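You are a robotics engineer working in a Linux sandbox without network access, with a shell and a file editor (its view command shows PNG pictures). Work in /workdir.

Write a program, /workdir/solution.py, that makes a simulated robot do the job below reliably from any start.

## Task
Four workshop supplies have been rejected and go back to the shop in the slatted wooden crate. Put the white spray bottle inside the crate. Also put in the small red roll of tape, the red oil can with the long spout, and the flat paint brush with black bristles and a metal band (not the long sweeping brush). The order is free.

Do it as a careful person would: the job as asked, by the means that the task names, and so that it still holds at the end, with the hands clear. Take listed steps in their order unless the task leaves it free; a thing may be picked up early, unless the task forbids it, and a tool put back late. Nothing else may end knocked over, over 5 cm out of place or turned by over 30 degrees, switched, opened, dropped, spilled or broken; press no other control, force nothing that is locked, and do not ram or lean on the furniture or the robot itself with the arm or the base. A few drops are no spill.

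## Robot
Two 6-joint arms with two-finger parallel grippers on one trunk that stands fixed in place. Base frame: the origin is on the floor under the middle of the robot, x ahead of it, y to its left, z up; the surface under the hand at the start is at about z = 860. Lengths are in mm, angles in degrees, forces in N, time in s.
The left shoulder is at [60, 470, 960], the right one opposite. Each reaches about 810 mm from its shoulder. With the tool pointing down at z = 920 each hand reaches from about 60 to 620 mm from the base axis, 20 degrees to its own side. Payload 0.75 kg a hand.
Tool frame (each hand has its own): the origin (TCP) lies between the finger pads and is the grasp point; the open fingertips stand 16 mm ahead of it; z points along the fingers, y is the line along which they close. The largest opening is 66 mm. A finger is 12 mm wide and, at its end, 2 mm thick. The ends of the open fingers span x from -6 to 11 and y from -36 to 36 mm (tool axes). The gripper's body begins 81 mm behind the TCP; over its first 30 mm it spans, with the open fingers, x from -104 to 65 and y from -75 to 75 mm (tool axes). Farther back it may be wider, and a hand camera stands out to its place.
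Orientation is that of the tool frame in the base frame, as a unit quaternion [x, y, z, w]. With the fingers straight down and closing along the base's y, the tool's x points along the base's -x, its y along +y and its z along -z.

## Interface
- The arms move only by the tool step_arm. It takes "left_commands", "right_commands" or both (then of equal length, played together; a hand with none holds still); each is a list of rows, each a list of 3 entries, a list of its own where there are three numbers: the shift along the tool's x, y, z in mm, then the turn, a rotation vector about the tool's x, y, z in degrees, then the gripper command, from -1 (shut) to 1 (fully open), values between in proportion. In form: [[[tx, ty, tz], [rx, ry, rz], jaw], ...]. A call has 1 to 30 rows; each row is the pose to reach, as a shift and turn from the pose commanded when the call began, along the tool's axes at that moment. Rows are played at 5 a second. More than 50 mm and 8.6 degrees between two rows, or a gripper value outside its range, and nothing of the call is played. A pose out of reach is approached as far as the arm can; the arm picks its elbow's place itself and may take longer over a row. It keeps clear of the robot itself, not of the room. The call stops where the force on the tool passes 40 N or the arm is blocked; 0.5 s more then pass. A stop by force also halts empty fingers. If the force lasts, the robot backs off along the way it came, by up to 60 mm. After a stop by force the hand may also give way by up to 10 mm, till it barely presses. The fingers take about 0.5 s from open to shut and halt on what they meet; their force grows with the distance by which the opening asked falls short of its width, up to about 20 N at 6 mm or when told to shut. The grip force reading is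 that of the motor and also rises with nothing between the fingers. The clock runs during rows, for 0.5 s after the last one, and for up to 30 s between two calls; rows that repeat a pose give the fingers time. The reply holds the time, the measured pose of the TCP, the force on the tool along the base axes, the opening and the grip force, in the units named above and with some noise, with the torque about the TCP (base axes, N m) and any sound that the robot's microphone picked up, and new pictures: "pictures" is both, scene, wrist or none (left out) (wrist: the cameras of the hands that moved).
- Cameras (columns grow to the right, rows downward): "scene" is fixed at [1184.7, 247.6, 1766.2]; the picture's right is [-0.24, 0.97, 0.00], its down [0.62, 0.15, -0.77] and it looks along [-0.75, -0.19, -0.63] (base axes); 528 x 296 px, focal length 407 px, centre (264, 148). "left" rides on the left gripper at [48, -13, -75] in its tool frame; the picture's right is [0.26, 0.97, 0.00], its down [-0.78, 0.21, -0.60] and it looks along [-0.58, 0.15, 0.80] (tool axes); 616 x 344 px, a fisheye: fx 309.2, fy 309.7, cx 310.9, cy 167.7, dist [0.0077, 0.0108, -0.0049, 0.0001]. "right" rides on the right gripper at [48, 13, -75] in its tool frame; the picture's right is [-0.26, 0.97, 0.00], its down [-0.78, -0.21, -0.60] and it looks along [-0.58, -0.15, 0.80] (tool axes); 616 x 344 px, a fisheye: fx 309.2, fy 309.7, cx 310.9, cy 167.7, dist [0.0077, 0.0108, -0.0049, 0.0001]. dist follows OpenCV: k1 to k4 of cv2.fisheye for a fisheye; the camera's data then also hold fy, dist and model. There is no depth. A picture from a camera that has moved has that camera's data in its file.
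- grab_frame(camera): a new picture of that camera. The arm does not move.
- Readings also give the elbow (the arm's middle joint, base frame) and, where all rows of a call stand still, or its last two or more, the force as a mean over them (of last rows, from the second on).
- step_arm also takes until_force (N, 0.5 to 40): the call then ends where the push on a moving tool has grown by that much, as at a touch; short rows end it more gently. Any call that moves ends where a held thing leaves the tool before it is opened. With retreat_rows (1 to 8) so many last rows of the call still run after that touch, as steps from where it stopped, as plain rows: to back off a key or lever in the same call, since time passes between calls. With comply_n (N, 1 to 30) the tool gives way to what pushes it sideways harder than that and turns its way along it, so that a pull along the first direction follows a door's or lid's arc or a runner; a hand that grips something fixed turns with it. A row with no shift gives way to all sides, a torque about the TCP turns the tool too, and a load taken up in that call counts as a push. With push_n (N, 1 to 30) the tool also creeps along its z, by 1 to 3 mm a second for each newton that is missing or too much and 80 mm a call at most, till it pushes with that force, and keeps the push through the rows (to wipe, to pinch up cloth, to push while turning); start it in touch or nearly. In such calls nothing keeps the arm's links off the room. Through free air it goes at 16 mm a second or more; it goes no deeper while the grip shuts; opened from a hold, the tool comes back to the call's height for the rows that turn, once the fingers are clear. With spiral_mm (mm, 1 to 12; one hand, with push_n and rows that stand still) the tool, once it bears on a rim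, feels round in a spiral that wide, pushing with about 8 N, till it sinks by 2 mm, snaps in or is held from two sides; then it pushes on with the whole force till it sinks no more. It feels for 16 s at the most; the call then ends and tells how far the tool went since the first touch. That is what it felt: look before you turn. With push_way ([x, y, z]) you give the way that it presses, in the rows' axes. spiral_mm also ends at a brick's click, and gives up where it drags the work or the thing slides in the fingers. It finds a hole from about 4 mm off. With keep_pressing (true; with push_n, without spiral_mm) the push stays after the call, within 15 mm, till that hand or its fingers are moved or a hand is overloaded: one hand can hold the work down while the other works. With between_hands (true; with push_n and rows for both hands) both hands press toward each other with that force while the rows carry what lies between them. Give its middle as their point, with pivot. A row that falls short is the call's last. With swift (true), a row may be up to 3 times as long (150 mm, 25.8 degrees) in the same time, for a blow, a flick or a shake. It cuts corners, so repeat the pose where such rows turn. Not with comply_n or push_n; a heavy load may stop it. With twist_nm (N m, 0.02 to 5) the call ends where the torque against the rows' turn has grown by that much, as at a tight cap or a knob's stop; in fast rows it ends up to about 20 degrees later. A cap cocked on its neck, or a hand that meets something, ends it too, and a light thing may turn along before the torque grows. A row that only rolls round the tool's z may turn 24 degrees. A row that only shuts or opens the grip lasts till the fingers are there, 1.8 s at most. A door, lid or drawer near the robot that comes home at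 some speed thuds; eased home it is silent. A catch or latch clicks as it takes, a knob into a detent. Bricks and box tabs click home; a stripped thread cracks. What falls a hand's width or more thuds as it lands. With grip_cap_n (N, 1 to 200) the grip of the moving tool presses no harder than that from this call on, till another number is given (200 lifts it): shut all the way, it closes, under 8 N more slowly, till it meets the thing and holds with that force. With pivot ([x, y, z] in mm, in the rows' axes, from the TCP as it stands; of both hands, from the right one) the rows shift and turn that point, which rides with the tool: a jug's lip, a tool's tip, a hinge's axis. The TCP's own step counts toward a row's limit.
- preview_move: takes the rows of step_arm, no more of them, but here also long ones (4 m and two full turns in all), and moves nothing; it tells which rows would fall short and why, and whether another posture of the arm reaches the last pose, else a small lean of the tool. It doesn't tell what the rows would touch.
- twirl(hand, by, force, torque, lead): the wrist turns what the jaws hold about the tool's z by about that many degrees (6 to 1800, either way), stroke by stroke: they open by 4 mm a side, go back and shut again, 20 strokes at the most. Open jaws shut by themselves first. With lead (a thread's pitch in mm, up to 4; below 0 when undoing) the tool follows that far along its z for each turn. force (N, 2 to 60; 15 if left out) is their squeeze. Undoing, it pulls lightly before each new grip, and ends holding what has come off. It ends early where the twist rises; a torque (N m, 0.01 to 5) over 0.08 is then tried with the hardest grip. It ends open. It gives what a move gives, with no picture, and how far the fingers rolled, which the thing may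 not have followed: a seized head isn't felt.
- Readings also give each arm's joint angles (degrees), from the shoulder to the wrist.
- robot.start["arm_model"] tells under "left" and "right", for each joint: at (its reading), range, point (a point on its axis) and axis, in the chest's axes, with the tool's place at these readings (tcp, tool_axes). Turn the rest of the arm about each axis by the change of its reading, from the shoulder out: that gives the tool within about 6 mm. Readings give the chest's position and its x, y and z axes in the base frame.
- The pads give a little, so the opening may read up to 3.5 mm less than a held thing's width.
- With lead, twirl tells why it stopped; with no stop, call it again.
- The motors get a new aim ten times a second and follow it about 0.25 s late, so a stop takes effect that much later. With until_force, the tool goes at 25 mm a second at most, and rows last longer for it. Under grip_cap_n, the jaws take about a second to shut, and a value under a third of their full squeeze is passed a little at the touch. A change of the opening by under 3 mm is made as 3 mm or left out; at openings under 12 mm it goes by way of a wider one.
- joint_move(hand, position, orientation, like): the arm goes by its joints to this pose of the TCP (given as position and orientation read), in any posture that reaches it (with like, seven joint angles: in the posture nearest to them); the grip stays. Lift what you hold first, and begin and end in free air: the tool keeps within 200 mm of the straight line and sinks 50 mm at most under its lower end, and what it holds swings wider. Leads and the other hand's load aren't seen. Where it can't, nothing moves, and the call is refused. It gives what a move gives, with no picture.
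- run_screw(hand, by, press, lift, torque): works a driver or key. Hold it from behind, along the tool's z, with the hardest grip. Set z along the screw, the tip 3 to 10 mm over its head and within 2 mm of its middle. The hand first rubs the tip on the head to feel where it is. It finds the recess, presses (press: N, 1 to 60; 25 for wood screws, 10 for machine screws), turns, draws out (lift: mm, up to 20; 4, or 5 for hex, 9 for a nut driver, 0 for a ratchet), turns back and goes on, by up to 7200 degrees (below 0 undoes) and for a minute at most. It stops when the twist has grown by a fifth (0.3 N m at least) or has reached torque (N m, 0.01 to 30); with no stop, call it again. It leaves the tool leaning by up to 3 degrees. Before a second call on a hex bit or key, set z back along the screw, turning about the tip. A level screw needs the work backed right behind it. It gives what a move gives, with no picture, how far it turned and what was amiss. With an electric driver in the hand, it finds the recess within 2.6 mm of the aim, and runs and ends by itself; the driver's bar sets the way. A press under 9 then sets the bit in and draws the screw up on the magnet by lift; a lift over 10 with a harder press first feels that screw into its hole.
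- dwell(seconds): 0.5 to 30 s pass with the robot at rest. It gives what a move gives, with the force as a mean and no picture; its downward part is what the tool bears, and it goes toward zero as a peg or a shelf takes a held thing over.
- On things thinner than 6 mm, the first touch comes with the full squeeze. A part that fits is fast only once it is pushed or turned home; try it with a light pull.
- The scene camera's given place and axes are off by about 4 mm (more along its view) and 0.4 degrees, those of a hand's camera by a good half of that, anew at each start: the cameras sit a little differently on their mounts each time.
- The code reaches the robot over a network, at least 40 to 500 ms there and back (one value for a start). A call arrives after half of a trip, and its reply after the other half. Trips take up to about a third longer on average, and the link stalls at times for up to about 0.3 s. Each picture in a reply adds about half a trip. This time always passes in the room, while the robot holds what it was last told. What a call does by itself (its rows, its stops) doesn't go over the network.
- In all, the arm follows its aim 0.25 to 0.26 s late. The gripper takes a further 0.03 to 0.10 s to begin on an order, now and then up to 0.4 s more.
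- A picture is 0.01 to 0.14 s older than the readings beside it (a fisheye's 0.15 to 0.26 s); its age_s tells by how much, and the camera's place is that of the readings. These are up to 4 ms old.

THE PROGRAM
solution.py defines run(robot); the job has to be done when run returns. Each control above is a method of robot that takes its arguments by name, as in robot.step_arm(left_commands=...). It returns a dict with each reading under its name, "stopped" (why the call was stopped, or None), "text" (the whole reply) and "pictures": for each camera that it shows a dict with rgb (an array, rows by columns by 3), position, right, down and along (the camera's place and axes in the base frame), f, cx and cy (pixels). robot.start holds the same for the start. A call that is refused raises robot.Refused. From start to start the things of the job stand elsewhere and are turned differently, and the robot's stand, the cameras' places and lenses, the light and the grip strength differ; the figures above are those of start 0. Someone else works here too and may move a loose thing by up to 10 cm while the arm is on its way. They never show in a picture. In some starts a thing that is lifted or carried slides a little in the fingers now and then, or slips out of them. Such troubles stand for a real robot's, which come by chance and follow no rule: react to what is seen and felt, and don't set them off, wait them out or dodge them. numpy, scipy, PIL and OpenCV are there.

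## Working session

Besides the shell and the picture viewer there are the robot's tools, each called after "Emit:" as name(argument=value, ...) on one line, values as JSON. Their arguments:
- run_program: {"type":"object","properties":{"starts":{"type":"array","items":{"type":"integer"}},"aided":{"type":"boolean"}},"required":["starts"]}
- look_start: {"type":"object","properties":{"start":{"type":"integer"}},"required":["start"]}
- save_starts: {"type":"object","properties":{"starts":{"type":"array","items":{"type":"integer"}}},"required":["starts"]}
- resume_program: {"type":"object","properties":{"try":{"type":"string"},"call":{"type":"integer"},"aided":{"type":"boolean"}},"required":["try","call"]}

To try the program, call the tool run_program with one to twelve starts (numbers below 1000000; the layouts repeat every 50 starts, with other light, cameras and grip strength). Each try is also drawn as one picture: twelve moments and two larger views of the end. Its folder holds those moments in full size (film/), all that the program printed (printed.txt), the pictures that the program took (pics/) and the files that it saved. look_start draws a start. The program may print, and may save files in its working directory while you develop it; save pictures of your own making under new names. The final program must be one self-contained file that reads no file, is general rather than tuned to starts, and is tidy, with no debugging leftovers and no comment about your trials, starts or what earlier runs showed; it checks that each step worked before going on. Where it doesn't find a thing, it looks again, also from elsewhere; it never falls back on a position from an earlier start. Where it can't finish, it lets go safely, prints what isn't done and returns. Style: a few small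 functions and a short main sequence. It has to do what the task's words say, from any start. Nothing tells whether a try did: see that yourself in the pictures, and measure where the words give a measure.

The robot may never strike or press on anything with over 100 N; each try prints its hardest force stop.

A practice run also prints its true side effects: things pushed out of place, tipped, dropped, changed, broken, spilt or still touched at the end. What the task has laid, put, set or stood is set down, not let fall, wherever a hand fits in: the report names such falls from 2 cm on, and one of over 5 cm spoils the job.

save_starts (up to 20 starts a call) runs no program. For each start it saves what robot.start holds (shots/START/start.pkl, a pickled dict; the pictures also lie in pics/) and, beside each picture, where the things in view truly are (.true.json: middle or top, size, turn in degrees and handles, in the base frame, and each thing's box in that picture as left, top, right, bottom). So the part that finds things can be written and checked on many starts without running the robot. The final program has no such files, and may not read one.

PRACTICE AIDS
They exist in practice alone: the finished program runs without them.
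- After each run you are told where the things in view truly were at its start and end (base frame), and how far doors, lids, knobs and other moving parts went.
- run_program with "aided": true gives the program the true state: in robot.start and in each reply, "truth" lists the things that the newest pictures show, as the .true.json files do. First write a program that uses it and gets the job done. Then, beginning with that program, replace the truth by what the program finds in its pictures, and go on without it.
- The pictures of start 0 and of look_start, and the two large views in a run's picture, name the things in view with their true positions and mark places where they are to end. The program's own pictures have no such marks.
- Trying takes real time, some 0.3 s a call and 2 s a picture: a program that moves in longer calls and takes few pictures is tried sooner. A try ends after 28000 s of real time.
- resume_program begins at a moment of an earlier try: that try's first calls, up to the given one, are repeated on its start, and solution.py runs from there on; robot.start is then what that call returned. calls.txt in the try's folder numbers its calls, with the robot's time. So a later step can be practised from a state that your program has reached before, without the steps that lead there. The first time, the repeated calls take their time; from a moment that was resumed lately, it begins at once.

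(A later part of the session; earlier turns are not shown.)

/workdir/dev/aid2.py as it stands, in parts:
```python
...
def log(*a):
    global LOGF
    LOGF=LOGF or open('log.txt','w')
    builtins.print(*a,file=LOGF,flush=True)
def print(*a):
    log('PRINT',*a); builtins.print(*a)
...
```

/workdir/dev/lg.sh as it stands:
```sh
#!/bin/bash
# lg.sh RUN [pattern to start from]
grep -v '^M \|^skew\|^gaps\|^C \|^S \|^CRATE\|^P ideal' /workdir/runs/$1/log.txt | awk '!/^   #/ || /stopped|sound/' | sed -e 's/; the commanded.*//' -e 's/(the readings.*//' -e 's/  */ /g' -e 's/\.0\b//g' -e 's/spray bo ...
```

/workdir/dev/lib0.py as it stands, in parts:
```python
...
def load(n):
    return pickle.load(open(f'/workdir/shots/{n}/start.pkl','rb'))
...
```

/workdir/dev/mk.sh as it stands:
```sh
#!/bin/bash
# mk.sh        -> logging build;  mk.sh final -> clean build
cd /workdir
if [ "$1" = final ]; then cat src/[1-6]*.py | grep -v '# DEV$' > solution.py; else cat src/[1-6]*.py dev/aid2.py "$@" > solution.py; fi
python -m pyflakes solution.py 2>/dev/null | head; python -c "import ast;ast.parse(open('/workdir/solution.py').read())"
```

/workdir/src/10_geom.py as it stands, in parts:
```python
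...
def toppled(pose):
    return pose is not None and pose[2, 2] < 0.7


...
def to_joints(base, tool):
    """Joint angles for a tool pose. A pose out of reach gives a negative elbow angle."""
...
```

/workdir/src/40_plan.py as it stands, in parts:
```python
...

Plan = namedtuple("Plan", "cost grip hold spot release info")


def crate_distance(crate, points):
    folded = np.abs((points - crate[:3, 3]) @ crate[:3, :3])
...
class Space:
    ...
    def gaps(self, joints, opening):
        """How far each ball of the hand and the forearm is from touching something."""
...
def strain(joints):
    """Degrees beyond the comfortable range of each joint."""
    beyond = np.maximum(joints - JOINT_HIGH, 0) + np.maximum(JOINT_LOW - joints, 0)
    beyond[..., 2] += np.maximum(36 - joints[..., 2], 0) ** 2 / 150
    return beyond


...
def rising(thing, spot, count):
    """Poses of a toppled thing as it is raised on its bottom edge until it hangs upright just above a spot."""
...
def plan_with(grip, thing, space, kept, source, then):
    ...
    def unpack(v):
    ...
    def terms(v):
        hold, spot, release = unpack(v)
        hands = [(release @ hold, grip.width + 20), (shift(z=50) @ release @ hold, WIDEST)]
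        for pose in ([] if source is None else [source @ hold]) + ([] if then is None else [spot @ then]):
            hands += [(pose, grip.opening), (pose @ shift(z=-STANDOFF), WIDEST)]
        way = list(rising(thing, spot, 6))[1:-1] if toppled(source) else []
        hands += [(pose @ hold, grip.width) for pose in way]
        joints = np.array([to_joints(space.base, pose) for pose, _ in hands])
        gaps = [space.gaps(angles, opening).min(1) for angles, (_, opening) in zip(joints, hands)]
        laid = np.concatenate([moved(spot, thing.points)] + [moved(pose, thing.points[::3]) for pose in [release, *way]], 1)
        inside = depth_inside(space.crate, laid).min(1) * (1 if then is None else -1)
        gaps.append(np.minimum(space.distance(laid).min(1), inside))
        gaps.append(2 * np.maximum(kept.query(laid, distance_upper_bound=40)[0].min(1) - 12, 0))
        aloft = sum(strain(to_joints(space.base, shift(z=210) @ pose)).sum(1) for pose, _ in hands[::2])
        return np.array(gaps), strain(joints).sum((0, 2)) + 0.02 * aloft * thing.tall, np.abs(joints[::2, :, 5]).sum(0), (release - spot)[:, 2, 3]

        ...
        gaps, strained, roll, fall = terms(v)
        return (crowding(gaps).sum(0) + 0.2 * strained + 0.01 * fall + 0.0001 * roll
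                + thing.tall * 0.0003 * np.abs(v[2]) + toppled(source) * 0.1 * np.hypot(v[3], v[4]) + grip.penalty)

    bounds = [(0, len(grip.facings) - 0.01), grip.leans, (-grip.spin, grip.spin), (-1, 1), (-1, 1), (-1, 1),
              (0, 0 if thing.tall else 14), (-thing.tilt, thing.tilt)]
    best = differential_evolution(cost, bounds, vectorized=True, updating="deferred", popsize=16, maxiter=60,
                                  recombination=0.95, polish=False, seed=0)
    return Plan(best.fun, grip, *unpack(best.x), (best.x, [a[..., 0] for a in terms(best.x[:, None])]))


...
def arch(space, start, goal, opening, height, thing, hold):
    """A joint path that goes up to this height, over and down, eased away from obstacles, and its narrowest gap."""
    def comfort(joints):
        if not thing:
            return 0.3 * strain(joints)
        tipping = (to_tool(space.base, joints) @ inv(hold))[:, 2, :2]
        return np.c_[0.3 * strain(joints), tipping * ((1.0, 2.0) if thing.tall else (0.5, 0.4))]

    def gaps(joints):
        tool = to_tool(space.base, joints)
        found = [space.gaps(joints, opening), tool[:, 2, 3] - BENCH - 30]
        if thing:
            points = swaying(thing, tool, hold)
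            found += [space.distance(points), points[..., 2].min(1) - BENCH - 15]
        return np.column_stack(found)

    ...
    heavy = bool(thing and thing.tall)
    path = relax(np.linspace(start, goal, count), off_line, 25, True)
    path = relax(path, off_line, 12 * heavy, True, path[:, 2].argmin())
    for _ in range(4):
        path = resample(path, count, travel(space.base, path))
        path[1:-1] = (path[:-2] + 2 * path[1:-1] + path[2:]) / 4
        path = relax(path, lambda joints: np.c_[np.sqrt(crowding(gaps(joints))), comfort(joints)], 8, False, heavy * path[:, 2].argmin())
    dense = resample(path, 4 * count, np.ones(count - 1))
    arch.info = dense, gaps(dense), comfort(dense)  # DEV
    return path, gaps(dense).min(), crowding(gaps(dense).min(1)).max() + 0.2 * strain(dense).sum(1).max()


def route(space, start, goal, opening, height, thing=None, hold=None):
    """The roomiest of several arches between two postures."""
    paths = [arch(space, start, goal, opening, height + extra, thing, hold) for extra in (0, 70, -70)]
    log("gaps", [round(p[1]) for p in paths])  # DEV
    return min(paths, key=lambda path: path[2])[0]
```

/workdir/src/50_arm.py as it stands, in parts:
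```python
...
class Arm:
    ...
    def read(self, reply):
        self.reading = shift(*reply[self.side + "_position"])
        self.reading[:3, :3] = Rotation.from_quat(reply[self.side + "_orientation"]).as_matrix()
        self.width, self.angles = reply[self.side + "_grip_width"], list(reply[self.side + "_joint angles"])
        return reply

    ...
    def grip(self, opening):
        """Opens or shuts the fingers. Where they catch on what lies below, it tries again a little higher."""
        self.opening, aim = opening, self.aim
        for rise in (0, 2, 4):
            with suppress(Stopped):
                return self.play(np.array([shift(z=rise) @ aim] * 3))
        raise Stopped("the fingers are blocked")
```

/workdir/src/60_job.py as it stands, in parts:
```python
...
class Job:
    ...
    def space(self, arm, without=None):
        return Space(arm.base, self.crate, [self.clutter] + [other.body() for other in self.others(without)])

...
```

Emit:
resume_program(try="015_start9", call=210, aided=true)

```text
start 9: the program ran to its end; ended at 732 s after 146 calls; force stops 0; side effects: none; picture: runs/017_start9/film.png
truly, at the start (base frame, mm): spray bottle middle [361.0, -268.0, 995.0], turned 180.0 degrees; wooden crate middle [434.0, -21.0, 965.0], turned 5.0 degrees; insulating tape middle [485.0, -505.0, 869.0], turned 61.0 degrees; oil can middle [454.0, 238.0, 953.0], turned -175.0 degrees; paint brush middle [350.0, 419.0, 868.0], turned -93.0 degrees; spray bottle trigger middle [397.0, -268.0, 1085.0], turned to -0.0 degrees (shut 0.0, open 20.0); hex bolt middle [482.0, -438.0, 888.0], turned -163.0 degrees; hex bolt middle [502.0, -373.0, 866.0], turned -109.0 degrees; hex nut middle [538.0, -432.0, 864.0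], turned 180.0 degrees; hex bolt middle [503.0, -321.0, 866.0], turned 83.0 degrees; pine test block middle [535.0, 600.0, 879.0], turned -177.0 degrees; 9/16 inch spanner middle [565.0, 395.0, 864.0], turned -172.0 degrees; hex nut middle [551.0, -344.0, 864.0], turned -134.0 degrees; hex nut middle [568.0, -369.0, 864.0], turned -157.0 degrees; hex bolt middle [502.0, -254.0, 866.0], turned -143.0 degrees; flat washer middle [586.0, -422.0, 861.0], turned -169.0 degrees
truly, at the end (base frame, mm): spray bottle middle [354.0, -17.0, 1007.0], turned -124.0 degrees; wooden crate middle [434.0, -21.0, 965.0], turned 5.0 degrees; insulating tape middle [485.0, -505.0, 869.0], turned 61.0 degrees; oil can middle [515.0, -45.0, 965.0], turned 132.0 degrees; paint brush middle [350.0, 419.0, 868.0], turned -93.0 degrees; hex bolt middle [482.0, -438.0, 888.0], turned -163.0 degrees; hex bolt middle [502.0, -373.0, 866.0], turned -109.0 degrees; pine test block middle [535.0, 600.0, 879.0], turned -177.0 degrees; hex nut middle [538.0, -432.0, 864.0], turned 180.0 degrees; hex bolt middle [503.0, -321.0, 866.0], turned 83.0 degrees; 9/16 inch spanner middle [565.0, 395.0, 864.0], turned -172.0 degrees; hex nut middle [568.0, -369.0, 864.0], turned -157.0 degrees
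truly, parts that move: spray bottle trigger turns from 0 (shut) to 20 (open) degrees: -0 at the start, -0 to -0 on the way, -0 at the end; hanger wheel turns from 0 (shut) to 360 (open) degrees: 0 at the start, 0 to 0 on the way, 0 at the end
The paint brush is NOT in the crate.
The roll of tape is NOT in the crate.
The oil can is in the crate.
The spray bottle is in the crate.
```

```bash
cd /workdir && dev/lg.sh 017_start9 | cut -c1-150 | head -30; python - <<'E'
import pickle,numpy as np
np.set_printoptions(precision=0,suppress=True,linewidth=200)
st,L=pickle.load(open('/workdir/runs/016_start8/log.pkl','rb'))
on=False
for i,(n,k,r) in enumerate(L):
    if n=='step_arm' and 'right_commands' in k and 75<i<110:
        print(i,len(k['right_commands']),r['right_grip_width'],np.array(r['right_joint angles']),np.array(r['right_position']))
E
```

```text
T B [369, -418, 888] 170 91 [855, 920]
T wooden crate [434, -21, 965] 5 0 [860, 1070]
T R [485, -505, 869] 61 0 [860, 879]
T C [515, -45, 965] 132 0 [872, 1058]
T P [350, 419, 868] -93 0 [860, 877]
F locate B [ 390.4 -285.4 889. ] 169 LYING z[-19. -98. 0.] x[-98. 19. 0.] seen 9 0.65/115 0.50/137 0.58/117 0.59/110 0.72/86 0.57/108
F locate C [495. -21.1 872. ] 133 err [1.2 0.6] 1 seen 9 0.78/82 0.74/85 0.70/84 0.76/78 0.86/67 0.67/81
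F locate P [345.6 424.6 860. ] -92 err [0.9 4. ] 0 seen 11 0.95/67 0.93/63 0.88/66 0.94/49 0.89/49 0.47/83
F locate R [ 484.7 -501.9 860. ] -10 err [-0.9 0.6] -71 seen 8 0.89/33 0.87/33 0.90/31 0.91/31 0.88/32 0.60/42
P plan B 2 cost 0.09 gaps [64. 65. 85. 89. 84. 82. 53. 88. 70. 55. 50. inf] strain 0 [ 1. -90. 0. 0. -0.3 -0.5 0. 0. ] spot [ 394.2 -331.6] -96
F watch B [ 390.1 -284.2 889. ] 169 LYING z[-19. -98. 0.] x[-98. 19. 0.] d [-0.3 1.2] seen 2 rel 0.93 0.67/46 0.60/138
F watch B [ 392. -288.5 889. ] 168 LYING z[-20. -98. 0.] x[-98. 20. 0.] d [-1.7 -0.5] seen 1 rel 1.10 0.80/54 0.04/137
T B [445, -383, 967] -148 49 [857, 1077]
T B [416, -332, 996] -103 3 [859, 1133]
T B [403, -335, 996] -96 5 [858, 1134]
T B [414, -339, 995] -95 0 [860, 1130]
F locate B [ 416.9 -340.8 860. ] -93 err [ 3.7 -0.3] 2 d [22.7 -9.2] seen 3 0.63/103 0.72/88 0.67/93 0.42/74 0.27/101
P plan B 0 cost 0.02 gaps [49. 91. 83. 81. 62. inf] strain 0 [ 1.9 59.9 0. -0.5 0.1 0.4 0. 0. ] spot [351. -21.2] -123
F watch B [ 418. -340.2 860. ] -98 err [4.8 0.2] -3 d [1.2 0.6] seen 1 rel 0.92 0.62/7 0.59/101
F watch B [ 417.5 -340.1 860. ] -99 err [4.3 0.3] -4 d [0.6 0.7] seen 1 rel 0.92 0.56/13 0.50/99
T B [418, -342, 1030] -94 1 [894, 1166]
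T B [304, -170, 1294] -118 2 [1156, 1431]
T B [354, -18, 1024] -124 1 [889, 1160]
T B [355, -18, 1007] -124 1 [872, 1142]
F locate B [347.2 -17.6 872. ] -126 err [-2.4 0.7] -3 d [-3.9 3.6] seen 3 0.50/87 0.59/41 0.56/38 0.22/49 0.82/7
PRINT The P is NOT in the crate.
PRINT The R is NOT in the crate.
PRINT The C is in the crate.
PRINT The B is in the crate.
cpu 64
76 7 66.0 [-28. -10.   0. 124.  -1.  65. -95.] [ 306. -606.  941.]
80 4 56.1 [-29.  -7.   0. 129.  -1.  58. -95.] [ 302. -606.  906.]
81 3 56.1 [-29.  -5.   0. 130.  -1.  54. -95.] [ 303. -606.  890.]
82 3 28.6 [-29.  -5.   0. 130.  -1.  54. -95.] [ 302. -607.  890.]
84 20 28.6 [  -4.    1.    0.  110.  -29.   56. -108.] [ 451. -576.  979.]
85 20 28.6 [  11.  -18.    0.  131.  -55.   16. -116.] [ 465. -441. 1041.]
86 20 28.6 [ 10. -20.   0. 134. -28.  11. -75.] [ 452. -421. 1030.]
87 20 29.9 [  9. -20.   0. 135.   3.   8. -32.] [ 446. -408. 1024.]
88 20 29.9 [  8. -21.   0. 136.  38.   6.  10.] [ 446. -405. 1031.]
89 20 29.6 [  7. -22.   0. 138.  74.   3.  47.] [ 446. -413. 1040.]
90 20 29.6 [ -1. -27.   0. 144. 106.  19.  67.] [ 421. -415. 1046.]
91 11 29.6 [-32. -11.   0. 145.  92.  85.  49.] [ 364. -427. 1050.]
92 2 29.6 [-32.  -9.   0. 146.  94.  86.  46.] [ 367. -426. 1046.]
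93 3 66.0 [-32.  -9.   0. 146.  94.  86.  46.] [ 367. -426. 1046.]
94 7 66.0 [-48.  -8.   0. 145.  82.  97.  46.] [ 329. -477. 1045.]
95 3 66.0 [-48.  -8.   0. 145.  82.  97.  46.] [ 328. -477. 1045.]
96 5 66.0 [-48. -15.   0. 141.  83.  98.  57.] [ 330. -479. 1086.]
97 3 66.0 [-48. -15.   0. 141.  83.  98.  57.] [ 330. -480. 1087.]
100 20 66.0 [-22. -19.   0.  89.  30. 108.  21.] [ 316. -470. 1188.]
101 7 66.0 [ -0. -17.   0.  80.  -0. 117.   2.] [ 300. -472. 1202.]
102 10 66.0 [-36. -16.   0.  79.  -0. 116. -82.] [ 256. -616. 1200.]
105 11 66.0 [  -6.  -36.    0.   83.  -18.  104. -119.] [ 235. -549. 1273.]
108 20 66.0 [ 20. -40.   0.  97.  19. 105.  30.] [ 188. -356. 1212.]
109 1 66.0 [ 21. -41.   0.  98.  21. 105.  37.] [ 182. -349. 1212.]
```

```bash
cd /workdir && python - <<'E'
p='src/40_plan.py'; s=open(p).read()
s=s.replace("""        way = list(rising(thing, spot, 6))[1:-1] if toppled(source) else []
        hands += [(pose @ hold, grip.width) for pose in way]
""","""        way = np.array(list(rising(thing, spot, 11)) if toppled(source) else [spot])
        jumps, way = np.abs(np.diff(to_joints(space.base, way @ hold), axis=0)), way[2:-1:2]
        hands += [(pose @ hold, grip.width) for pose in way]
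""")
s=s.replace("""        return np.array(gaps), strain(joints).sum((0, 2)) + 0.02 * aloft * thing.tall, np.abs""","""        strained = strain(joints).sum((0, 2)) + np.maximum(jumps - 24, 0).sum((0, 2)) + 0.02 * aloft * thing.tall
        return np.array(gaps), strained, np.abs""")
open(p,'w').write(s)
E
cat dev/l3.py; cat dev/plan8.py | head -30
```

```text
from cs import *
from plan8 import mkjob
import vis0
def show(tag,t,p):
    global last
    if tag=='plan': last=p
vis0.dev_plan=show
rg=np.random.default_rng(int(sys.argv[1])); out=[]
for n in range(int(sys.argv[1]),40,2):
    j=mkjob(n); k=2+(n//2)%2; t=j.things[k]; src=t.pose; t.tries=1
    for o in j.things[:k]: o.pose=j.crate@shift(100*j.things.index(o)-100,0,12); o.packed=True
    for _ in range(1000):
        c=src[:3,3]+rg.uniform(0,.6)*(j.crate-src)[:3,3]+rg.normal(size=3)*60
        P=shift(c[0],c[1],BENCH)@turn('z',rg.uniform(0,360))@t.rests()[rg.integers(1,3)]@shift(z=-60)@turn('z',rg.choice([19,-31]) if k==2 else 0)
        X=moved(P,t.solid)
        if c[0]>280 and c[0]<600 and crate_distance(j.crate,X).min()>3 and depth_inside(j.crate,X).max()<0 and cloud([o.body() for o in j.others(t)]).query(X)[0].min()>8: break
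    t.pose=P; a=j.arm_for(t); t0=time.time()
    try: j.plan(a,t)
    except Exception as e: pass
    p=last; x,(g,s,r,f)=p.info; Q=to_joints(a.base,rising(t,p.spot,30)@p.hold)
    dense=j.space(a,t).gaps(Q,p.grip.width).min()
    print(n,t.name[-3:],P[:2,3].round(),(100*P[:2,2]).round(),'cost %.2f'%p.cost,'gap %.0f dense %.0f'%(g.min(),dense),'strain %.0f %.0f'%(s,strain(Q).sum(1).max()),'jump %.0f'%np.abs(np.diff(Q,axis=0)).max(),x[1:6].round(1),'%.0fs'%(time.time()-t0),flush=True)
from vis0 import *
import vis0,types
exec(open('/workdir/src/60_job.py').read(),vis0.__dict__)
vis0.dev_plan=lambda *a:None; vis0.log=lambda *a:None
Job=vis0.Job; HOME=vis0.HOME
P=[0.816,2.335,0.074,-2.097,0.995,-0.745,-2.591,-0.266]
def force(path,w):
    q=(path[1:]+path[:-1])/2; dq=np.diff(path,axis=0); w=[0,P[0],P[1]][w]
    tcp=to_tool(np.eye(4),q)[:,:3,3]; Ls=(tcp[:,0]*np.cos(np.radians(q[:,0]))+tcp[:,1]*np.sin(np.radians(q[:,0])))/1000; Le=Ls-.306*np.sin(np.radians(q[:,1]))
    s=.303*np.sin(np.radians(q[:,2]/2)); g=s/(s**6+P[2]**6)**(1/3); sg=np.tanh(dq/.15)
    te=w*Le+sg[:,2]*(P[3]+P[4]*Le+P[7]*w*Le); ts=w*Ls+sg[:,1]*(P[5]+P[6]*Ls+P[7]*w*Ls)
    return -g*(te-ts/2)
def rows(base,path,pace=25):
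    path=resample(path,8*len(path),np.ones(len(path)-1)); l=travel(base,path); return resample(path,int(l.sum()/pace)+3,l)
def mkjob(n):
    T=lib0.truth(n); j=Job.__new__(Job); j.things=make_things(); j.crate=true_crate(T); j.clutter=np.zeros((0,3))
    j.arms=[types.SimpleNamespace(base=shift(*v),side=k) for k,v in SHOULDERS.items()]
    for t in j.things: t.pose=true_pose(T,t.name)
    return j
def sweep(n):
    j=mkjob(n); out=[]
    for t in j.things:
        for k in range(3):
            a=j.arm_for(t); t.tries+=1; p=j.plan(a,t); out.append((n,t.name,a.base,j.crate,[o.body() for o in j.others(t)],t.pose,p._replace(grip=tuple(p.grip))))
            t.pose=p.spot; t.packed=depth_inside(j.crate,p.spot[:3,3])>0
            if t.packed: break
    return [o[:-1]+(tuple(o[-1]),) for o in out]
if __name__=='__main__':
    for n in map(int,sys.argv[2:]):
        t0=time.time(); R=sweep(n); pickle.dump(R,open('/tmp/sweep_%s_%d.pkl'%(sys.argv[1],n),'wb')); s=''
```

```bash
cd /workdir && cp -r src /tmp/src_017 && python - <<'E'
p='src/40_plan.py'; s=open(p).read()
s=s.replace('''

Plan = namedtuple("Plan", "cost grip hold spot release info")
''','''
Plan = namedtuple("Plan", "cost grip hold spot release")
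''')
s=s.replace("""    return Plan(best.fun, grip, *unpack(best.x), (best.x, [a[..., 0] for a in terms(best.x[:, None])]))
""","""    INFO[best.fun] = best.x, [a[..., 0] for a in terms(best.x[:, None])]  # DEV
    return Plan(best.fun, grip, *unpack(best.x))
""")
s=s.replace("""    arch.info = dense, gaps(dense), comfort(dense)  # DEV
    return path, gaps(dense).min(), crowding""","""    INFO["gaps"] = INFO.get("gaps", [])[-2:] + [round(gaps(dense).min())]  # DEV
    return path, crowding""")
s=s.replace("eased away from obstacles, and its narrowest gap.","eased away from obstacles, and how cramped it is.")
s=s.replace("""    log("gaps", [round(p[1]) for p in paths])  # DEV
    return min(paths, key=lambda path: path[2])[0]""","""    log("gaps", INFO["gaps"])  # DEV
    return min(paths, key=lambda path: path[1])[0]""")
s=s.replace("""Plan = namedtuple""","""INFO = {}  # DEV
Plan = namedtuple""")
open(p,'w').write(s)
for p in ('dev/aid2.py','dev/l3.py'):
    s=open(p).read().replace('p.info','INFO[p.cost]').replace('t.rests()','t.rests').replace('rising(t,p.spot,30)@','np.array(list(rising(t,p.spot,30)))@').replace('rg.integers(1,3)','rg.choice([1,-1])'); open(p,'w').write(s)
E
cd dev; (OMP_NUM_THREADS=1 timeout 500 python l3.py 0 > /tmp/a.txt 2>&1 & OMP_NUM_THREADS=1 timeout 500 python l3.py 1 > /tmp/b.txt 2>&1; wait); cat /tmp/a.txt /tmp/b.txt | awk '{print}' | sed 's/  */ /g' | cut -c1-130
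```

```text
0 can [433. 143.] [-43. 90.] cost 0.22 gap 26 dense 51 strain 0 0 jump 11 [-82.5 45. -0.1 0.9 0.7] 6s
2 tle [ 516. -232.] [-70. -71.] cost 0.55 gap 35 dense 47 strain 2 1 jump 9 [-73.7 0. -1. -1. -0.5] 5s
4 can [408. 224.] [-97. -22.] cost 0.14 gap 45 dense 45 strain 0 0 jump 8 [-89.6 80.5 -0.3 0.3 0.3] 6s
6 tle [ 256. -204.] [ 71. -71.] cost 0.19 gap 28 dense 45 strain 0 0 jump 3 [65.2 0. 0. -0.7 -0.7] 3s
8 can [391. 200.] [ -7. 100.] cost 0.08 gap 46 dense 48 strain 0 0 jump 8 [-76.4 -69.2 -0. 0.2 0.9] 7s
10 tle [ 328. -300.] [ 52. -85.] cost 0.14 gap 57 dense 65 strain 0 0 jump 8 [65. 0. -0.2 -0.2 -0.4] 5s
12 can [359. 265.] [90. 44.] cost 0.16 gap 35 dense 59 strain 0 0 jump 8 [ 69.5 -77.7 -0.1 0.8 -0.8] 5s
14 tle [ 529. -376.] [ 65. -76.] cost 10.42 gap 59 dense 85 strain 51 15 jump 9 [90. 0. -1. -0.9 -0.6] 4s
16 can [453. 219.] [100. -7.] cost 1.14 gap 12 dense 41 strain 3 0 jump 7 [-90. 82.4 -0.5 0.4 0.1] 5s
18 tle [ 350. -217.] [ 3. -100.] cost 1.15 gap 2 dense 28 strain 1 0 jump 15 [65.1 0. -0.4 -0.8 -0.4] 4s
20 can [416. 330.] [-100. -7.] cost 0.15 gap 35 dense 38 strain 0 0 jump 11 [-90. -21.4 -0.1 0.1 0.4] 7s
22 tle [ 355. -247.] [ 99. -13.] cost 1.86 gap 5 dense 5 strain 1 0 jump 5 [83.1 0. -0.3 -1. -0.9] 2s
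24 can [426. 223.] [-98. 20.] cost 0.34 gap 34 dense 34 strain 0 0 jump 9 [-72.2 109.9 -0.5 1. 0.6] 6s
26 tle [ 349. -361.] [-98. -19.] cost 0.20 gap 55 dense 50 strain 0 0 jump 10 [-90. 0. 0.1 -1. 0.1] 3s
28 can [349. 351.] [ 80. -60.] cost 1.64 gap 2 dense 2 strain 0 0 jump 9 [ 90. -110. 0. 0.4 -0.8] 5s
30 tle [ 388. -197.] [ 86. -51.] cost 1.08 gap 17 dense 23 strain 3 0 jump 10 [89.8 0. -0.5 -1. 0.6] 4s
32 can [442. 151.] [-85. 53.] cost 0.20 gap 34 dense 39 strain 0 0 jump 6 [-89.8 -65.3 -0.2 0.8 0.7] 7s
34 tle [ 409. -281.] [-61. -79.] cost 0.22 gap 37 dense 28 strain 1 0 jump 9 [-90. 0. -0.1 -0.4 -0.9] 3s
36 can [425. 245.] [-64. -77.] cost 13.28 gap -20 dense -20 strain 1 0 jump 8 [-86.1 109.9 -0.2 1. 0.6] 5s
38 tle [ 345. -303.] [-92. 38.] cost 0.03 gap 68 dense 66 strain 0 0 jump 4 [-89.2 0. 0. 0. -0.8] 3s
1 can [326. 74.] [ 9. 100.] cost 0.23 gap 29 dense 48 strain 0 0 jump 10 [-83.1 80.2 -0. 1. 0.5] 7s
3 tle [ 438. -141.] [-79. -61.] cost 0.83 gap 14 dense 23 strain 2 0 jump 7 [-65. 0. -1. -1. 0.3] 4s
5 can [327. 286.] [ 90. -43.] cost 3.29 gap -4 dense -4 strain 1 0 jump 9 [ -83.2 -110. -0.2 0.4 -0. ] 7s
7 tle [ 349. -301.] [-99. -12.] cost 0.71 gap 21 dense -0 strain 1 0 jump 9 [-90. 0. -0.6 -1. 0.1] 5s
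9 can [407. 358.] [-62. 79.] cost 0.06 gap 53 dense 52 strain 0 0 jump 7 [-81.6 82.3 -0. 0. 0.8] 6s
11 tle [ 373. -236.] [ 28. -96.] cost 0.12 gap 40 dense 52 strain 0 0 jump 4 [67. 0. -0.1 -0.5 0.4] 2s
13 can [480. 222.] [-67. 74.] cost 0.14 gap 48 dense 52 strain 0 0 jump 10 [-88.4 48.5 -0. 0.7 0.8] 6s
15 tle [ 383. -257.] [-79. 61.] cost 1.68 gap 4 dense 1 strain 1 0 jump 4 [-65. 0. -1. 0.4 0.4] 4s
17 can [386. 121.] [99. 17.] cost 1.75 gap 13 dense 17 strain 4 0 jump 6 [ -82.3 -110. -0.3 1. -0.4] 7s
19 tle [ 325. -216.] [-10. -99.] cost 0.24 gap 25 dense 59 strain 0 0 jump 5 [72.8 0. 0.1 -1. 0.3] 2s
21 can [335. 299.] [76. 65.] cost 0.23 gap 44 dense 63 strain 0 0 jump 9 [ 71.2 -94.9 -0.1 0.8 -0.5] 5s
23 tle [ 400. -208.] [-98. 21.] cost 0.65 gap 24 dense 24 strain 2 1 jump 9 [-87.7 0. -0.6 -1. 0.1] 3s
25 can [523. 162.] [-98. 22.] cost 0.32 gap 25 dense 30 strain 0 0 jump 7 [-89.5 -60.4 -0.9 0.6 0.6] 5s
27 tle [ 399. -331.] [-90. -44.] cost 0.04 gap 57 dense 48 strain 0 0 jump 9 [-87.8 0. -0. -0. 0.5] 3s
29 can [393. 196.] [77. 64.] cost 0.11 gap 51 dense 53 strain 0 0 jump 6 [66.2 83.7 -0. 0.5 0.5] 4s
31 tle [ 491. -245.] [ 97. -23.] cost 30.40 gap 46 dense 46 strain 151 64 jump 20 [90. 0. -0.8 -1. 0.5] 4s
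33 can [299. 152.] [98. 22.] cost 0.13 gap 47 dense 52 strain 0 0 jump 8 [67. 82.6 -0. 0.7 0.8] 6s
35 tle [ 497. -279.] [-97. -26.] cost 0.34 gap 31 dense 28 strain 1 0 jump 6 [-89.7 0. -1. -0.6 0.1] 3s
37 can [549. 217.] [-100. 5.] cost 8.59 gap -15 dense -12 strain 3 0 jump 9 [-65. 110. -1. 1. 0.7] 7s
39 tle [ 379. -258.] [ 95. -31.] cost 0.65 gap 24 dense 28 strain 1 0 jump 10 [90. 0. -0.3 -1. -0.5] 4s
```

```bash
cd /workdir && dev/mk.sh
```

```text
(no output)
```

Emit:
run_program(starts=[12,22,33,35,13,25], aided=true)

```text
start 12: the program ran to its end; ended at 617 s after 282 calls; force stops 4, the hardest at 40 N; side effects: none; picture: runs/018_start12/film.png
truly, at the start (base frame, mm): spray bottle middle [438.0, -326.0, 995.0], turned -114.0 degrees; wooden crate middle [513.0, 34.0, 965.0], turned -4.0 degrees; insulating tape middle [325.0, -362.0, 869.0], turned 110.0 degrees; oil can middle [438.0, 257.0, 953.0], turned -4.0 degrees; paint brush middle [331.0, 445.0, 868.0], turned 103.0 degrees; spray bottle trigger middle [453.0, -292.0, 1085.0], turned to -0.0 degrees (shut 0.0, open 20.0); hex bolt middle [532.0, -388.0, 888.0], turned -163.0 degrees; hex nut middle [588.0, -382.0, 864.0], turned 180.0 degrees; 9/16 inch spanner middle [615.0, 445.0, 864.0], turned -172.0 degrees; pine test block middle [585.0, 650.0, 879.0], turned -177.0 degrees
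truly, at the end (base frame, mm): spray bottle middle [373.0, -25.0, 1007.0], turned -106.0 degrees; wooden crate middle [513.0, 34.0, 965.0], turned -4.0 degrees; insulating tape middle [447.0, -7.0, 881.0], turned 120.0 degrees; oil can middle [576.0, -7.0, 965.0], turned 147.0 degrees; paint brush middle [498.0, 97.0, 880.0], turned 8.0 degrees; hex bolt middle [532.0, -388.0, 888.0], turned -163.0 degrees; hex bolt middle [552.0, -323.0, 866.0], turned -109.0 degrees; hex nut middle [588.0, -382.0, 864.0], turned 180.0 degrees
truly, parts that move: spray bottle trigger turns from 0 (shut) to 20 (open) degrees: -0 at the start, -0 to -0 on the way, -0 at the end; hanger wheel turns from 0 (shut) to 360 (open) degrees: 0 at the start, 0 to 0 on the way, 0 at the end
Setback: the oil can is not in the fingers
The paint brush is in the crate.
The roll of tape is in the crate.
The oil can is in the crate.
The spray bottle is in the crate.

start 22: the program ran to its end; ended at 585 s after 312 calls; force stops 0; side effects: none; picture: runs/018_start22/film.png
truly, at the start (base frame, mm): spray bottle middle [368.0, -298.0, 995.0], turned -80.0 degrees; wooden crate middle [520.0, -40.0, 965.0], turned -180.0 degrees; insulating tape middle [352.0, -459.0, 869.0], turned 83.0 degrees; oil can middle [542.0, 241.0, 953.0], turned -85.0 degrees; paint brush middle [418.0, 399.0, 868.0], turned -110.0 degrees; spray bottle trigger middle [361.0, -261.0, 1085.0], turned to -0.0 degrees (shut 0.0, open 20.0); hex bolt middle [532.0, -438.0, 888.0], turned -163.0 degrees; hex bolt middle [552.0, -373.0, 866.0], turned -109.0 degrees; hex bolt middle [553.0, -321.0, 866.0], turned 83.0 degrees; hex nut middle [588.0, -432.0, 864.0], turned 180.0 degrees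; pine test block middle [585.0, 600.0, 879.0], turned -177.0 degrees; 9/16 inch spanner middle [615.0, 395.0, 864.0], turned -172.0 degrees; hex nut middle [601.0, -344.0, 864.0], turned -134.0 degrees; hex bolt middle [552.0, -254.0, 866.0], turned -143.0 degrees; hex nut middle [618.0, -369.0, 864.0], turned -157.0 degrees
truly, at the end (base frame, mm): spray bottle middle [620.0, -118.0, 1007.0], turned -160.0 degrees; wooden crate middle [520.0, -40.0, 965.0], turned 180.0 degrees; insulating tape middle [396.0, -95.0, 881.0], turned -91.0 degrees; oil can middle [579.0, -32.0, 965.0], turned 158.0 degrees; paint brush middle [461.0, -31.0, 880.0], turned -52.0 degrees; hex bolt middle [532.0, -438.0, 888.0], turned -163.0 degrees; hex bolt middle [552.0, -373.0, 866.0], turned -109.0 degrees; hex bolt middle [553.0, -321.0, 866.0], turned 83.0 degrees; pine test block middle [585.0, 600.0, 879.0], turned -177.0 degrees; hex nut middle [588.0, -432.0, 864.0], turned 180.0 degrees
truly, parts that move: spray bottle trigger turns from 0 (shut) to 20 (open) degrees: -0 at the start, -0 to -0 on the way, -0 at the end; hanger wheel turns from 0 (shut) to 360 (open) degrees: 0 at the start, 0 to 0 on the way, 0 at the end
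Setback: the paint brush has been moved
Setback: the spray bottle is not in the fingers
The paint brush is in the crate.
The roll of tape is in the crate.
The oil can is in the crate.
The spray bottle is in the crate.

start 33: the program ran to its end; ended at 481 s after 247 calls; force stops 0; side effects: none; picture: runs/018_start33/film.png
truly, at the start (base frame, mm): spray bottle middle [347.0, -279.0, 995.0], turned -173.0 degrees; wooden crate middle [455.0, -71.0, 965.0], turned -178.0 degrees; insulating tape middle [305.0, -485.0, 869.0], turned -163.0 degrees; oil can middle [348.0, 148.0, 953.0], turned 3.0 degrees; paint brush middle [379.0, 366.0, 868.0], turned 76.0 degrees; spray bottle trigger middle [384.0, -274.0, 1085.0], turned to -0.0 degrees (shut 0.0, open 20.0); hex bolt middle [482.0, -488.0, 888.0], turned -163.0 degrees; hex bolt middle [502.0, -423.0, 866.0], turned -109.0 degrees; hex bolt middle [503.0, -371.0, 866.0], turned 83.0 degrees; pine test block middle [535.0, 550.0, 879.0], turned -177.0 degrees; hex nut middle [538.0, -482.0, 864.0], turned 180.0 degrees; hex bolt middle [502.0, -304.0, 866.0], turned -143.0 degrees; hex nut middle [551.0, -394.0, 864.0], turned -134.0 degrees; hex nut middle [568.0, -419.0, 864.0], turned -157.0 degrees; safety goggles middle [320.0, 790.0, 897.0], turned -80.0 degrees; 9/16 inch spanner middle [565.0, 345.0, 864.0], turned -172.0 degrees
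truly, at the end (base frame, mm): spray bottle middle [333.0, -130.0, 1007.0], turned -94.0 degrees; wooden crate middle [455.0, -71.0, 965.0], turned -178.0 degrees; insulating tape middle [413.0, 11.0, 881.0], turned -125.0 degrees; oil can middle [523.0, -79.0, 965.0], turned 140.0 degrees; paint brush middle [397.0, -65.0, 880.0], turned -51.0 degrees; hex bolt middle [482.0, -488.0, 888.0], turned -163.0 degrees; spray bottle trigger middle [335.0, -94.0, 1097.0], turned to -0.0 degrees (shut 0.0, open 20.0); hex bolt middle [502.0, -423.0, 866.0], turned -109.0 degrees; hex bolt middle [503.0, -371.0, 866.0], turned 83.0 degrees; pine test block middle [535.0, 550.0, 879.0], turned -177.0 degrees; hex nut middle [538.0, -482.0, 864.0], turned 180.0 degrees; hex bolt middle [502.0, -304.0, 866.0], turned -143.0 degrees; hex nut middle [551.0, -394.0, 864.0], turned -134.0 degrees; hex nut middle [568.0, -419.0, 864.0], turned -157.0 degrees; safety goggles middle [320.0, 790.0, 897.0], turned -80.0 degrees; 9/16 inch spanner middle [565.0, 345.0, 864.0], turned -172.0 degrees
truly, parts that move: spray bottle trigger turns from 0 (shut) to 20 (open) degrees: -0 at the start, -0 to -0 on the way, -0 at the end; hanger wheel turns from 0 (shut) to 360 (open) degrees: 0 at the start, 0 to 0 on the way, 0 at the end
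The paint brush is in the crate.
The roll of tape is in the crate.
The oil can is in the crate.
The spray bottle is in the crate.

start 35: the program ran to its end; ended at 1028 s after 543 calls; force stops 2, the hardest at 40 N; side effects: bolt tipped; nut tipped; nut was pushed out of place; bolt was pushed out of place; nut was pushed out of place; bolt was pushed out of place; picture: runs/018_start35/film.png
truly, at the start (base frame, mm): spray bottle middle [427.0, -250.0, 995.0], turned 48.0 degrees; wooden crate middle [477.0, -11.0, 965.0], turned -1.0 degrees; insulating tape middle [413.0, -395.0, 869.0], turned 123.0 degrees; oil can middle [462.0, 252.0, 953.0], turned 16.0 degrees; paint brush middle [352.0, 442.0, 868.0], turned -173.0 degrees; spray bottle trigger middle [403.0, -277.0, 1085.0], turned to -0.0 degrees (shut 0.0, open 20.0); hex bolt middle [532.0, -438.0, 888.0], turned -163.0 degrees; hex bolt middle [552.0, -373.0, 866.0], turned -109.0 degrees; hex bolt middle [553.0, -321.0, 866.0], turned 83.0 degrees; hex nut middle [588.0, -432.0, 864.0], turned 180.0 degrees; pine test block middle [585.0, 600.0, 879.0], turned -177.0 degrees; 9/16 inch spanner middle [615.0, 395.0, 864.0], turned -172.0 degrees; hex nut middle [601.0, -344.0, 864.0], turned -134.0 degrees; hex bolt middle [552.0, -254.0, 866.0], turned -143.0 degrees; hex nut middle [618.0, -369.0, 864.0], turned -157.0 degrees; safety goggles middle [370.0, 840.0, 897.0], turned -80.0 degrees
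truly, at the end (base frame, mm): spray bottle middle [606.0, -425.0, 888.0], turned 31.0 degrees; wooden crate middle [477.0, -11.0, 965.0], turned -1.0 degrees; insulating tape middle [346.0, -62.0, 881.0], turned -47.0 degrees; oil can middle [471.0, -48.0, 965.0], turned 141.0 degrees; paint brush middle [425.0, 56.0, 880.0], turned 163.0 degrees; hex bolt middle [509.0, -486.0, 866.0], turned 175.0 degrees; hex bolt middle [538.0, -450.0, 866.0], turned -157.0 degrees
truly, parts that move: spray bottle trigger turns from 0 (shut) to 20 (open) degrees: -0 at the start, -0 to -0 on the way, -0 at the end; hanger wheel turns from 0 (shut) to 360 (open) degrees: 0 at the start, 0 to 0 on the way, 0 at the end; chuck sleeve turns from 0 (shut) to 180 (open) degrees: 0 at the start, 0 to 0 on the way, 0 at the end
Setback: the paint brush is not in the fingers
Setback: the spray bottle is not in the fingers
Setback: stopped in row 5 (right hand): the force on the tool passed its limit at 40 N (the readings are from after the stop); the commanded pose is now the measured one
Setback: stopped in row 5 (right hand): the force on the tool passed its limit at 40 N (the readings are from after the stop); the commanded pose is now the measured one
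The paint brush is in the crate.
The roll of tape is in the crate.
The oil can is in the crate.
The spray bottle is NOT in the crate.

start 13: the program ran to its end; ended at 1057 s after 530 calls; force stops 0; side effects: spray was dropped, not set down; spray bottle was let fall 9 cm into its place; picture: runs/018_start13/film.png
truly, at the start (base frame, mm): spray bottle middle [337.0, -270.0, 995.0], turned -139.0 degrees; wooden crate middle [520.0, 10.0, 965.0], turned -180.0 degrees; insulating tape middle [472.0, -477.0, 869.0], turned -172.0 degrees; oil can middle [455.0, 239.0, 953.0], turned -19.0 degrees; paint brush middle [344.0, 473.0, 868.0], turned -71.0 degrees; spray bottle trigger middle [364.0, -246.0, 1085.0], turned to -0.0 degrees (shut 0.0, open 20.0); hex bolt middle [532.0, -388.0, 888.0], turned -163.0 degrees; hex bolt middle [552.0, -323.0, 866.0], turned -109.0 degrees; hex nut middle [588.0, -382.0, 864.0], turned 180.0 degrees; 9/16 inch spanner middle [615.0, 445.0, 864.0], turned -172.0 degrees; hex bolt middle [553.0, -271.0, 866.0], turned 83.0 degrees; pine test block middle [585.0, 650.0, 879.0], turned -177.0 degrees
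truly, at the end (base frame, mm): spray bottle middle [432.0, -87.0, 1012.0], turned -128.0 degrees; wooden crate middle [520.0, 10.0, 965.0], turned 180.0 degrees; insulating tape middle [370.0, -24.0, 881.0], turned -81.0 degrees; oil can middle [598.0, 13.0, 965.0], turned 152.0 degrees; paint brush middle [479.0, 18.0, 880.0], turned -37.0 degrees; hex bolt middle [532.0, -388.0, 888.0], turned -163.0 degrees; spray bottle trigger middle [418.0, -94.0, 1108.0], turned to -0.0 degrees (shut 0.0, open 20.0); hex bolt middle [552.0, -323.0, 866.0], turned -109.0 degrees; hex nut middle [588.0, -382.0, 864.0], turned 180.0 degrees
truly, parts that move: spray bottle trigger turns from 0 (shut) to 20 (open) degrees: -0 at the start, -0 to -0 on the way, -0 at the end; hanger wheel turns from 0 (shut) to 360 (open) degrees: 0 at the start, 0 to 0 on the way, 0 at the end
Setback: the spray bottle is not in the fingers
The paint brush is in the crate.
The roll of tape is in the crate.
The oil can is in the crate.
The spray bottle is NOT in the crate.

start 25: the program ran to its end; ended at 750 s after 358 calls; force stops 0; side effects: none; picture: runs/018_start25/film.png
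truly, at the start (base frame, mm): spray bottle middle [327.0, -374.0, 995.0], turned -37.0 degrees; wooden crate middle [520.0, -90.0, 965.0], turned -180.0 degrees; insulating tape middle [469.0, -425.0, 869.0], turned -73.0 degrees; oil can middle [476.0, 161.0, 953.0], turned -35.0 degrees; paint brush middle [350.0, 310.0, 868.0], turned 172.0 degrees; spray bottle trigger middle [298.0, -352.0, 1085.0], turned to -0.0 degrees (shut 0.0, open 20.0); hex bolt middle [532.0, -488.0, 888.0], turned -163.0 degrees; hex bolt middle [552.0, -423.0, 866.0], turned -109.0 degrees; hex bolt middle [553.0, -371.0, 866.0], turned 83.0 degrees; pine test block middle [585.0, 550.0, 879.0], turned -177.0 degrees; safety goggles middle [370.0, 790.0, 897.0], turned -80.0 degrees; hex nut middle [588.0, -482.0, 864.0], turned 180.0 degrees; hex nut middle [601.0, -394.0, 864.0], turned -134.0 degrees; hex nut middle [618.0, -419.0, 864.0], turned -157.0 degrees; 9/16 inch spanner middle [615.0, 345.0, 864.0], turned -172.0 degrees; flat washer middle [636.0, -472.0, 861.0], turned -169.0 degrees
truly, at the end (base frame, mm): spray bottle middle [611.0, -160.0, 1007.0], turned 21.0 degrees; wooden crate middle [517.0, -90.0, 965.0], turned -180.0 degrees; insulating tape middle [527.0, -52.0, 881.0], turned -143.0 degrees; oil can middle [382.0, -97.0, 965.0], turned 100.0 degrees; paint brush middle [449.0, -72.0, 880.0], turned -55.0 degrees; hex bolt middle [532.0, -488.0, 888.0], turned -163.0 degrees; spray bottle trigger middle [577.0, -173.0, 1097.0], turned to -0.0 degrees (shut 0.0, open 20.0); hex bolt middle [552.0, -423.0, 866.0], turned -109.0 degrees; hex bolt middle [553.0, -371.0, 866.0], turned 83.0 degrees; pine test block middle [585.0, 550.0, 879.0], turned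 -177.0 degrees; safety goggles middle [370.0, 790.0, 897.0], turned -80.0 degrees; hex nut middle [588.0, -482.0, 864.0], turned 180.0 degrees
truly, parts that move: spray bottle trigger turns from 0 (shut) to 20 (open) degrees: -0 at the start, -0 to -0 on the way, -0 at the end; hanger wheel turns from 0 (shut) to 360 (open) degrees: 0 at the start, 0 to 0 on the way, 0 at the end
The paint brush is in the crate.
The roll of tape is in the crate.
The oil can is in the crate.
The spray bottle is in the crate.
```

```bash
cd /workdir && for r in 35 13; do echo == $r; grep -v '^skew\|^C \|^S \|^CRATE\|^P ideal' runs/018_start$r/log.txt | awk '/^P plan spray/{f=1} f' | sed -e 's/; the commanded.*//' -e 's/(the readings.*//' -e 's/  */ /g' -e 's/\.0\b//g' -e 's/spray bottle/B/; s/step_arm //' | grep -v 'grab_frame' | cut -c1-150 | awk '/^PRINT Setback/{print; exit} {print}'; done
```

```text
== 35
P plan B 0 cost 0.38 gaps [48. 91. 67. 94. 28. inf] strain 2 [ 0.8 60. 0. 0.6 -0.3 0.3 0. 0. ] spot [579. -25.5] 42
gaps [16, 16, 16]
 #244 right 16 t 489.8 p [ 393.1 -298.2 1197.6] f [12.8 1.3 9. ] w 66.1 0.1 
F watch B [ 447.9 -237.6 860. ] 49 err [ 4.9 -0.9] -0 d [0.3 0.2] seen 1 rel 0.99 - 0.63/101
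 #248 right 7 t 494.1 p [ 394.6 -278.4 1129.7] f [-2.2 -0.3 2.5] w 66.1 0 
F watch B [ 448.8 -237.9 860. ] 47 err [ 5.8 -1.3] -2 d [ 1.1 -0.2] seen 2 rel 0.99 0.66/47 0.62/101
 #252 right 4 t 497.8 p [ 417.7 -257.7 1114.6] f [-11.3 -6. -4.6] w 66.1 0 
 #253 right 3 t 499 p [ 425.5 -246.9 1104.2] f [-11.7 -6.9 -4.9] w 66.1 0.1 
M at [-0.1 0.6 0.3]
 #254 right 3 t 500.5 p [ 426. -245.7 1104.6] f [-9.4 -5.1 -0.1] w 23.8 33.4 
gaps [19, 19, -29]
 #256 right 5 t 505.9 p [ 426.3 -246.8 1144.2] f [ -2. -0.7 -17.2] w 23.8 33 
T B [425, -253, 1005] 47 1 [870, 1141]
M leg [-0.3 -0.1 0. ] [-5.3 98.6]
 #257 right 20 t 508.7 p [ 545.3 -290.7 1233.9] f [4.3 0.5 4.9] w 0 24.3 stopped in row 8 (right hand): the held thing left the tool
T B [606, -425, 888] 31 91 [850, 927]
 #258 right 3 t 510.6 p [ 545.2 -290.6 1233.8] f [3.6 1.1 4.6] w 45.8 0.1 
 #259 right 5 t 512.2 p [ 540.4 -292. 1287.3] f [-17.4 -4. -18. ] w 45.8 0.1 
 #260 right 3 t 514.5 p [ 540.6 -292.3 1288.3] f [1.3 0.8 1.3] w 65.8 0 
gaps [88, 88, 88]
 #263 right 19 t 521.1 p [ 294.5 -474.2 1201.4] f [13.3 1.5 11.5] w 65.8 0.1 
 #264 right 15 t 524.7 p [ 442.2 -559.1 1202.4] f [-19.5 5. -18.7] w 65.8 0.1 
 #267 right 20 t 531 p [ 278. -157.3 1238.4] f [ 9.5 16.2 18.5] w 65.8 0.1 
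 #270 right 11 t 535.4 p [ 176.5 -346.7 1211.7] f [ 5.1 3.6 11.7] w 65.8 0.1 
 #273 right 9 t 539.4 p [ 291.3 -476. 1206. ] f [-10. 1.9 -14.8] w 65.8 0.1 
F locate B [ 416.1 -142.7 860. ] 2 err [-210. 266.2] -30 d [-31.5 95.1] seen 0 - - -0.20/28 -0.20/39 -0.20/67
PRINT Setback: the B is not in the fingers
== 13
P plan B 0 cost 0.48 gaps [31. 81. 95. 95. 20. inf] strain 1 [ 1.1 59.9 0. 0.5 -0.9 0.2 0. 0. ] spot [603. -76.6] -150
gaps [19, 19, 19]
 #215 right 14 t 453.9 p [ 308.2 -320.5 1198.5] f [7.2 1.4 7.7] w 65.8 0.1 
F watch B [ 339. -272.6 860. ] -133 err [-0.7 -0.5] 6 d [-0.1 0.4] seen 1 rel 0.87 0.24/3 0.66/85
 #219 right 6 t 458.1 p [ 296.1 -306.5 1134.9] f [-1.1 -2.7 4.6] w 65.8 0.1 
F watch B [ 337.2 -271.9 860. ] -136 err [-2.4 0.2] 3 d [-1.9 1.2] seen 1 rel 0.88 0.15/17 0.68/82
 #223 right 4 t 461.9 p [ 320.1 -286.4 1118.7] f [-2.1 -2.1 4.5] w 65.8 0.1 
 #224 right 3 t 463.2 p [ 330.2 -278.4 1108.9] f [-2.1 -2.5 7.7] w 65.8 0.1 
M at [ 1. -0.1 0.5]
 #225 right 3 t 464.9 p [ 329.9 -278.5 1108.4] f [-3.4 -4.6 0.7] w 23.8 20.8 
gaps [3, 17, 6]
 #227 right 5 t 470.5 p [ 328.4 -277.8 1145.8] f [ -2.5 0.3 -16.5] w 23.8 21 
T B [331, -275, 1011] -138 1 [875, 1146]
M leg [-1.1 0. -2.6] [-27.6 113.9]
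 #228 right 20 t 475.2 p [ 320.5 -199.5 1398.1] f [ 4. 1.3 -13.6] w 23.8 20.9 
T B [324, -198, 1258] -127 1 [1122, 1393]
 #229 right 2 t 476.3 p [ 283.8 -188.4 1418.8] f [ 5. 2.8 -12.2] w 23.8 20.9 
T B [290, -183, 1279] -124 2 [1142, 1416]
M leg [ 4.5 2.8 -5.6] [ 2.8 30.4]
 #230 right 20 t 481.6 p [ 502.9 -61.6 1259.4] f [ -8.6 -7.5 -11. ] w 0 16.4 stopped in row 20 (right hand): the held thing left the tool
T B [432, -87, 1012] -128 31 [866, 1158]
T insulating tape [370, -24, 881] -81 0 [872, 891]
T paint brush [479, 18, 880] -37 0 [872, 889]
 #231 right 3 t 483.5 p [ 502.9 -61.7 1259.4] f [0.4 1.7 0.2] w 46.5 0.1 
 #232 right 5 t 485.2 p [ 495.1 -64.8 1323.4] f [-6.9 -6.2 -6.5] w 46.5 0.1 
 #233 right 3 t 487.3 p [ 493.1 -67.1 1328.1] f [-2.3 -4.4 -1.6] w 66 0 
gaps [87, 83, 87]
 #236 right 20 t 494.4 p [ 477.7 -235.7 1197. ] f [17.1 9.5 12.1] w 66 0.1 
 #237 right 14 t 497.9 p [ 303.1 -468.5 1197.2] f [11.4 0.8 10.1] w 66 0.2 
 #238 right 17 t 502 p [ 234.7 -552.1 1272.2] f [ 4.8 1.9 11.9] w 66 0.1 
 #241 right 10 t 506.5 p [ 440.1 -559. 1201.2] f [-16.3 3.9 -17.1] w 66 0.1 
 #244 right 19 t 512.8 p [ 273.3 -159.4 1240.8] f [ 8.3 15. 16.9] w 66 0.1 
 #247 right 13 t 517.8 p [ 302.2 -466.8 1198.8] f [11.8 -0.5 8.9] w 66 0.1 
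F locate B [ 58. -210.6 860. ] 17 err [-376.5 -121.4] 145 d [-281.1 62.4] seen 0 - - - -0.20/7 -0.20/52
PRINT Setback: the B is not in the fingers
```

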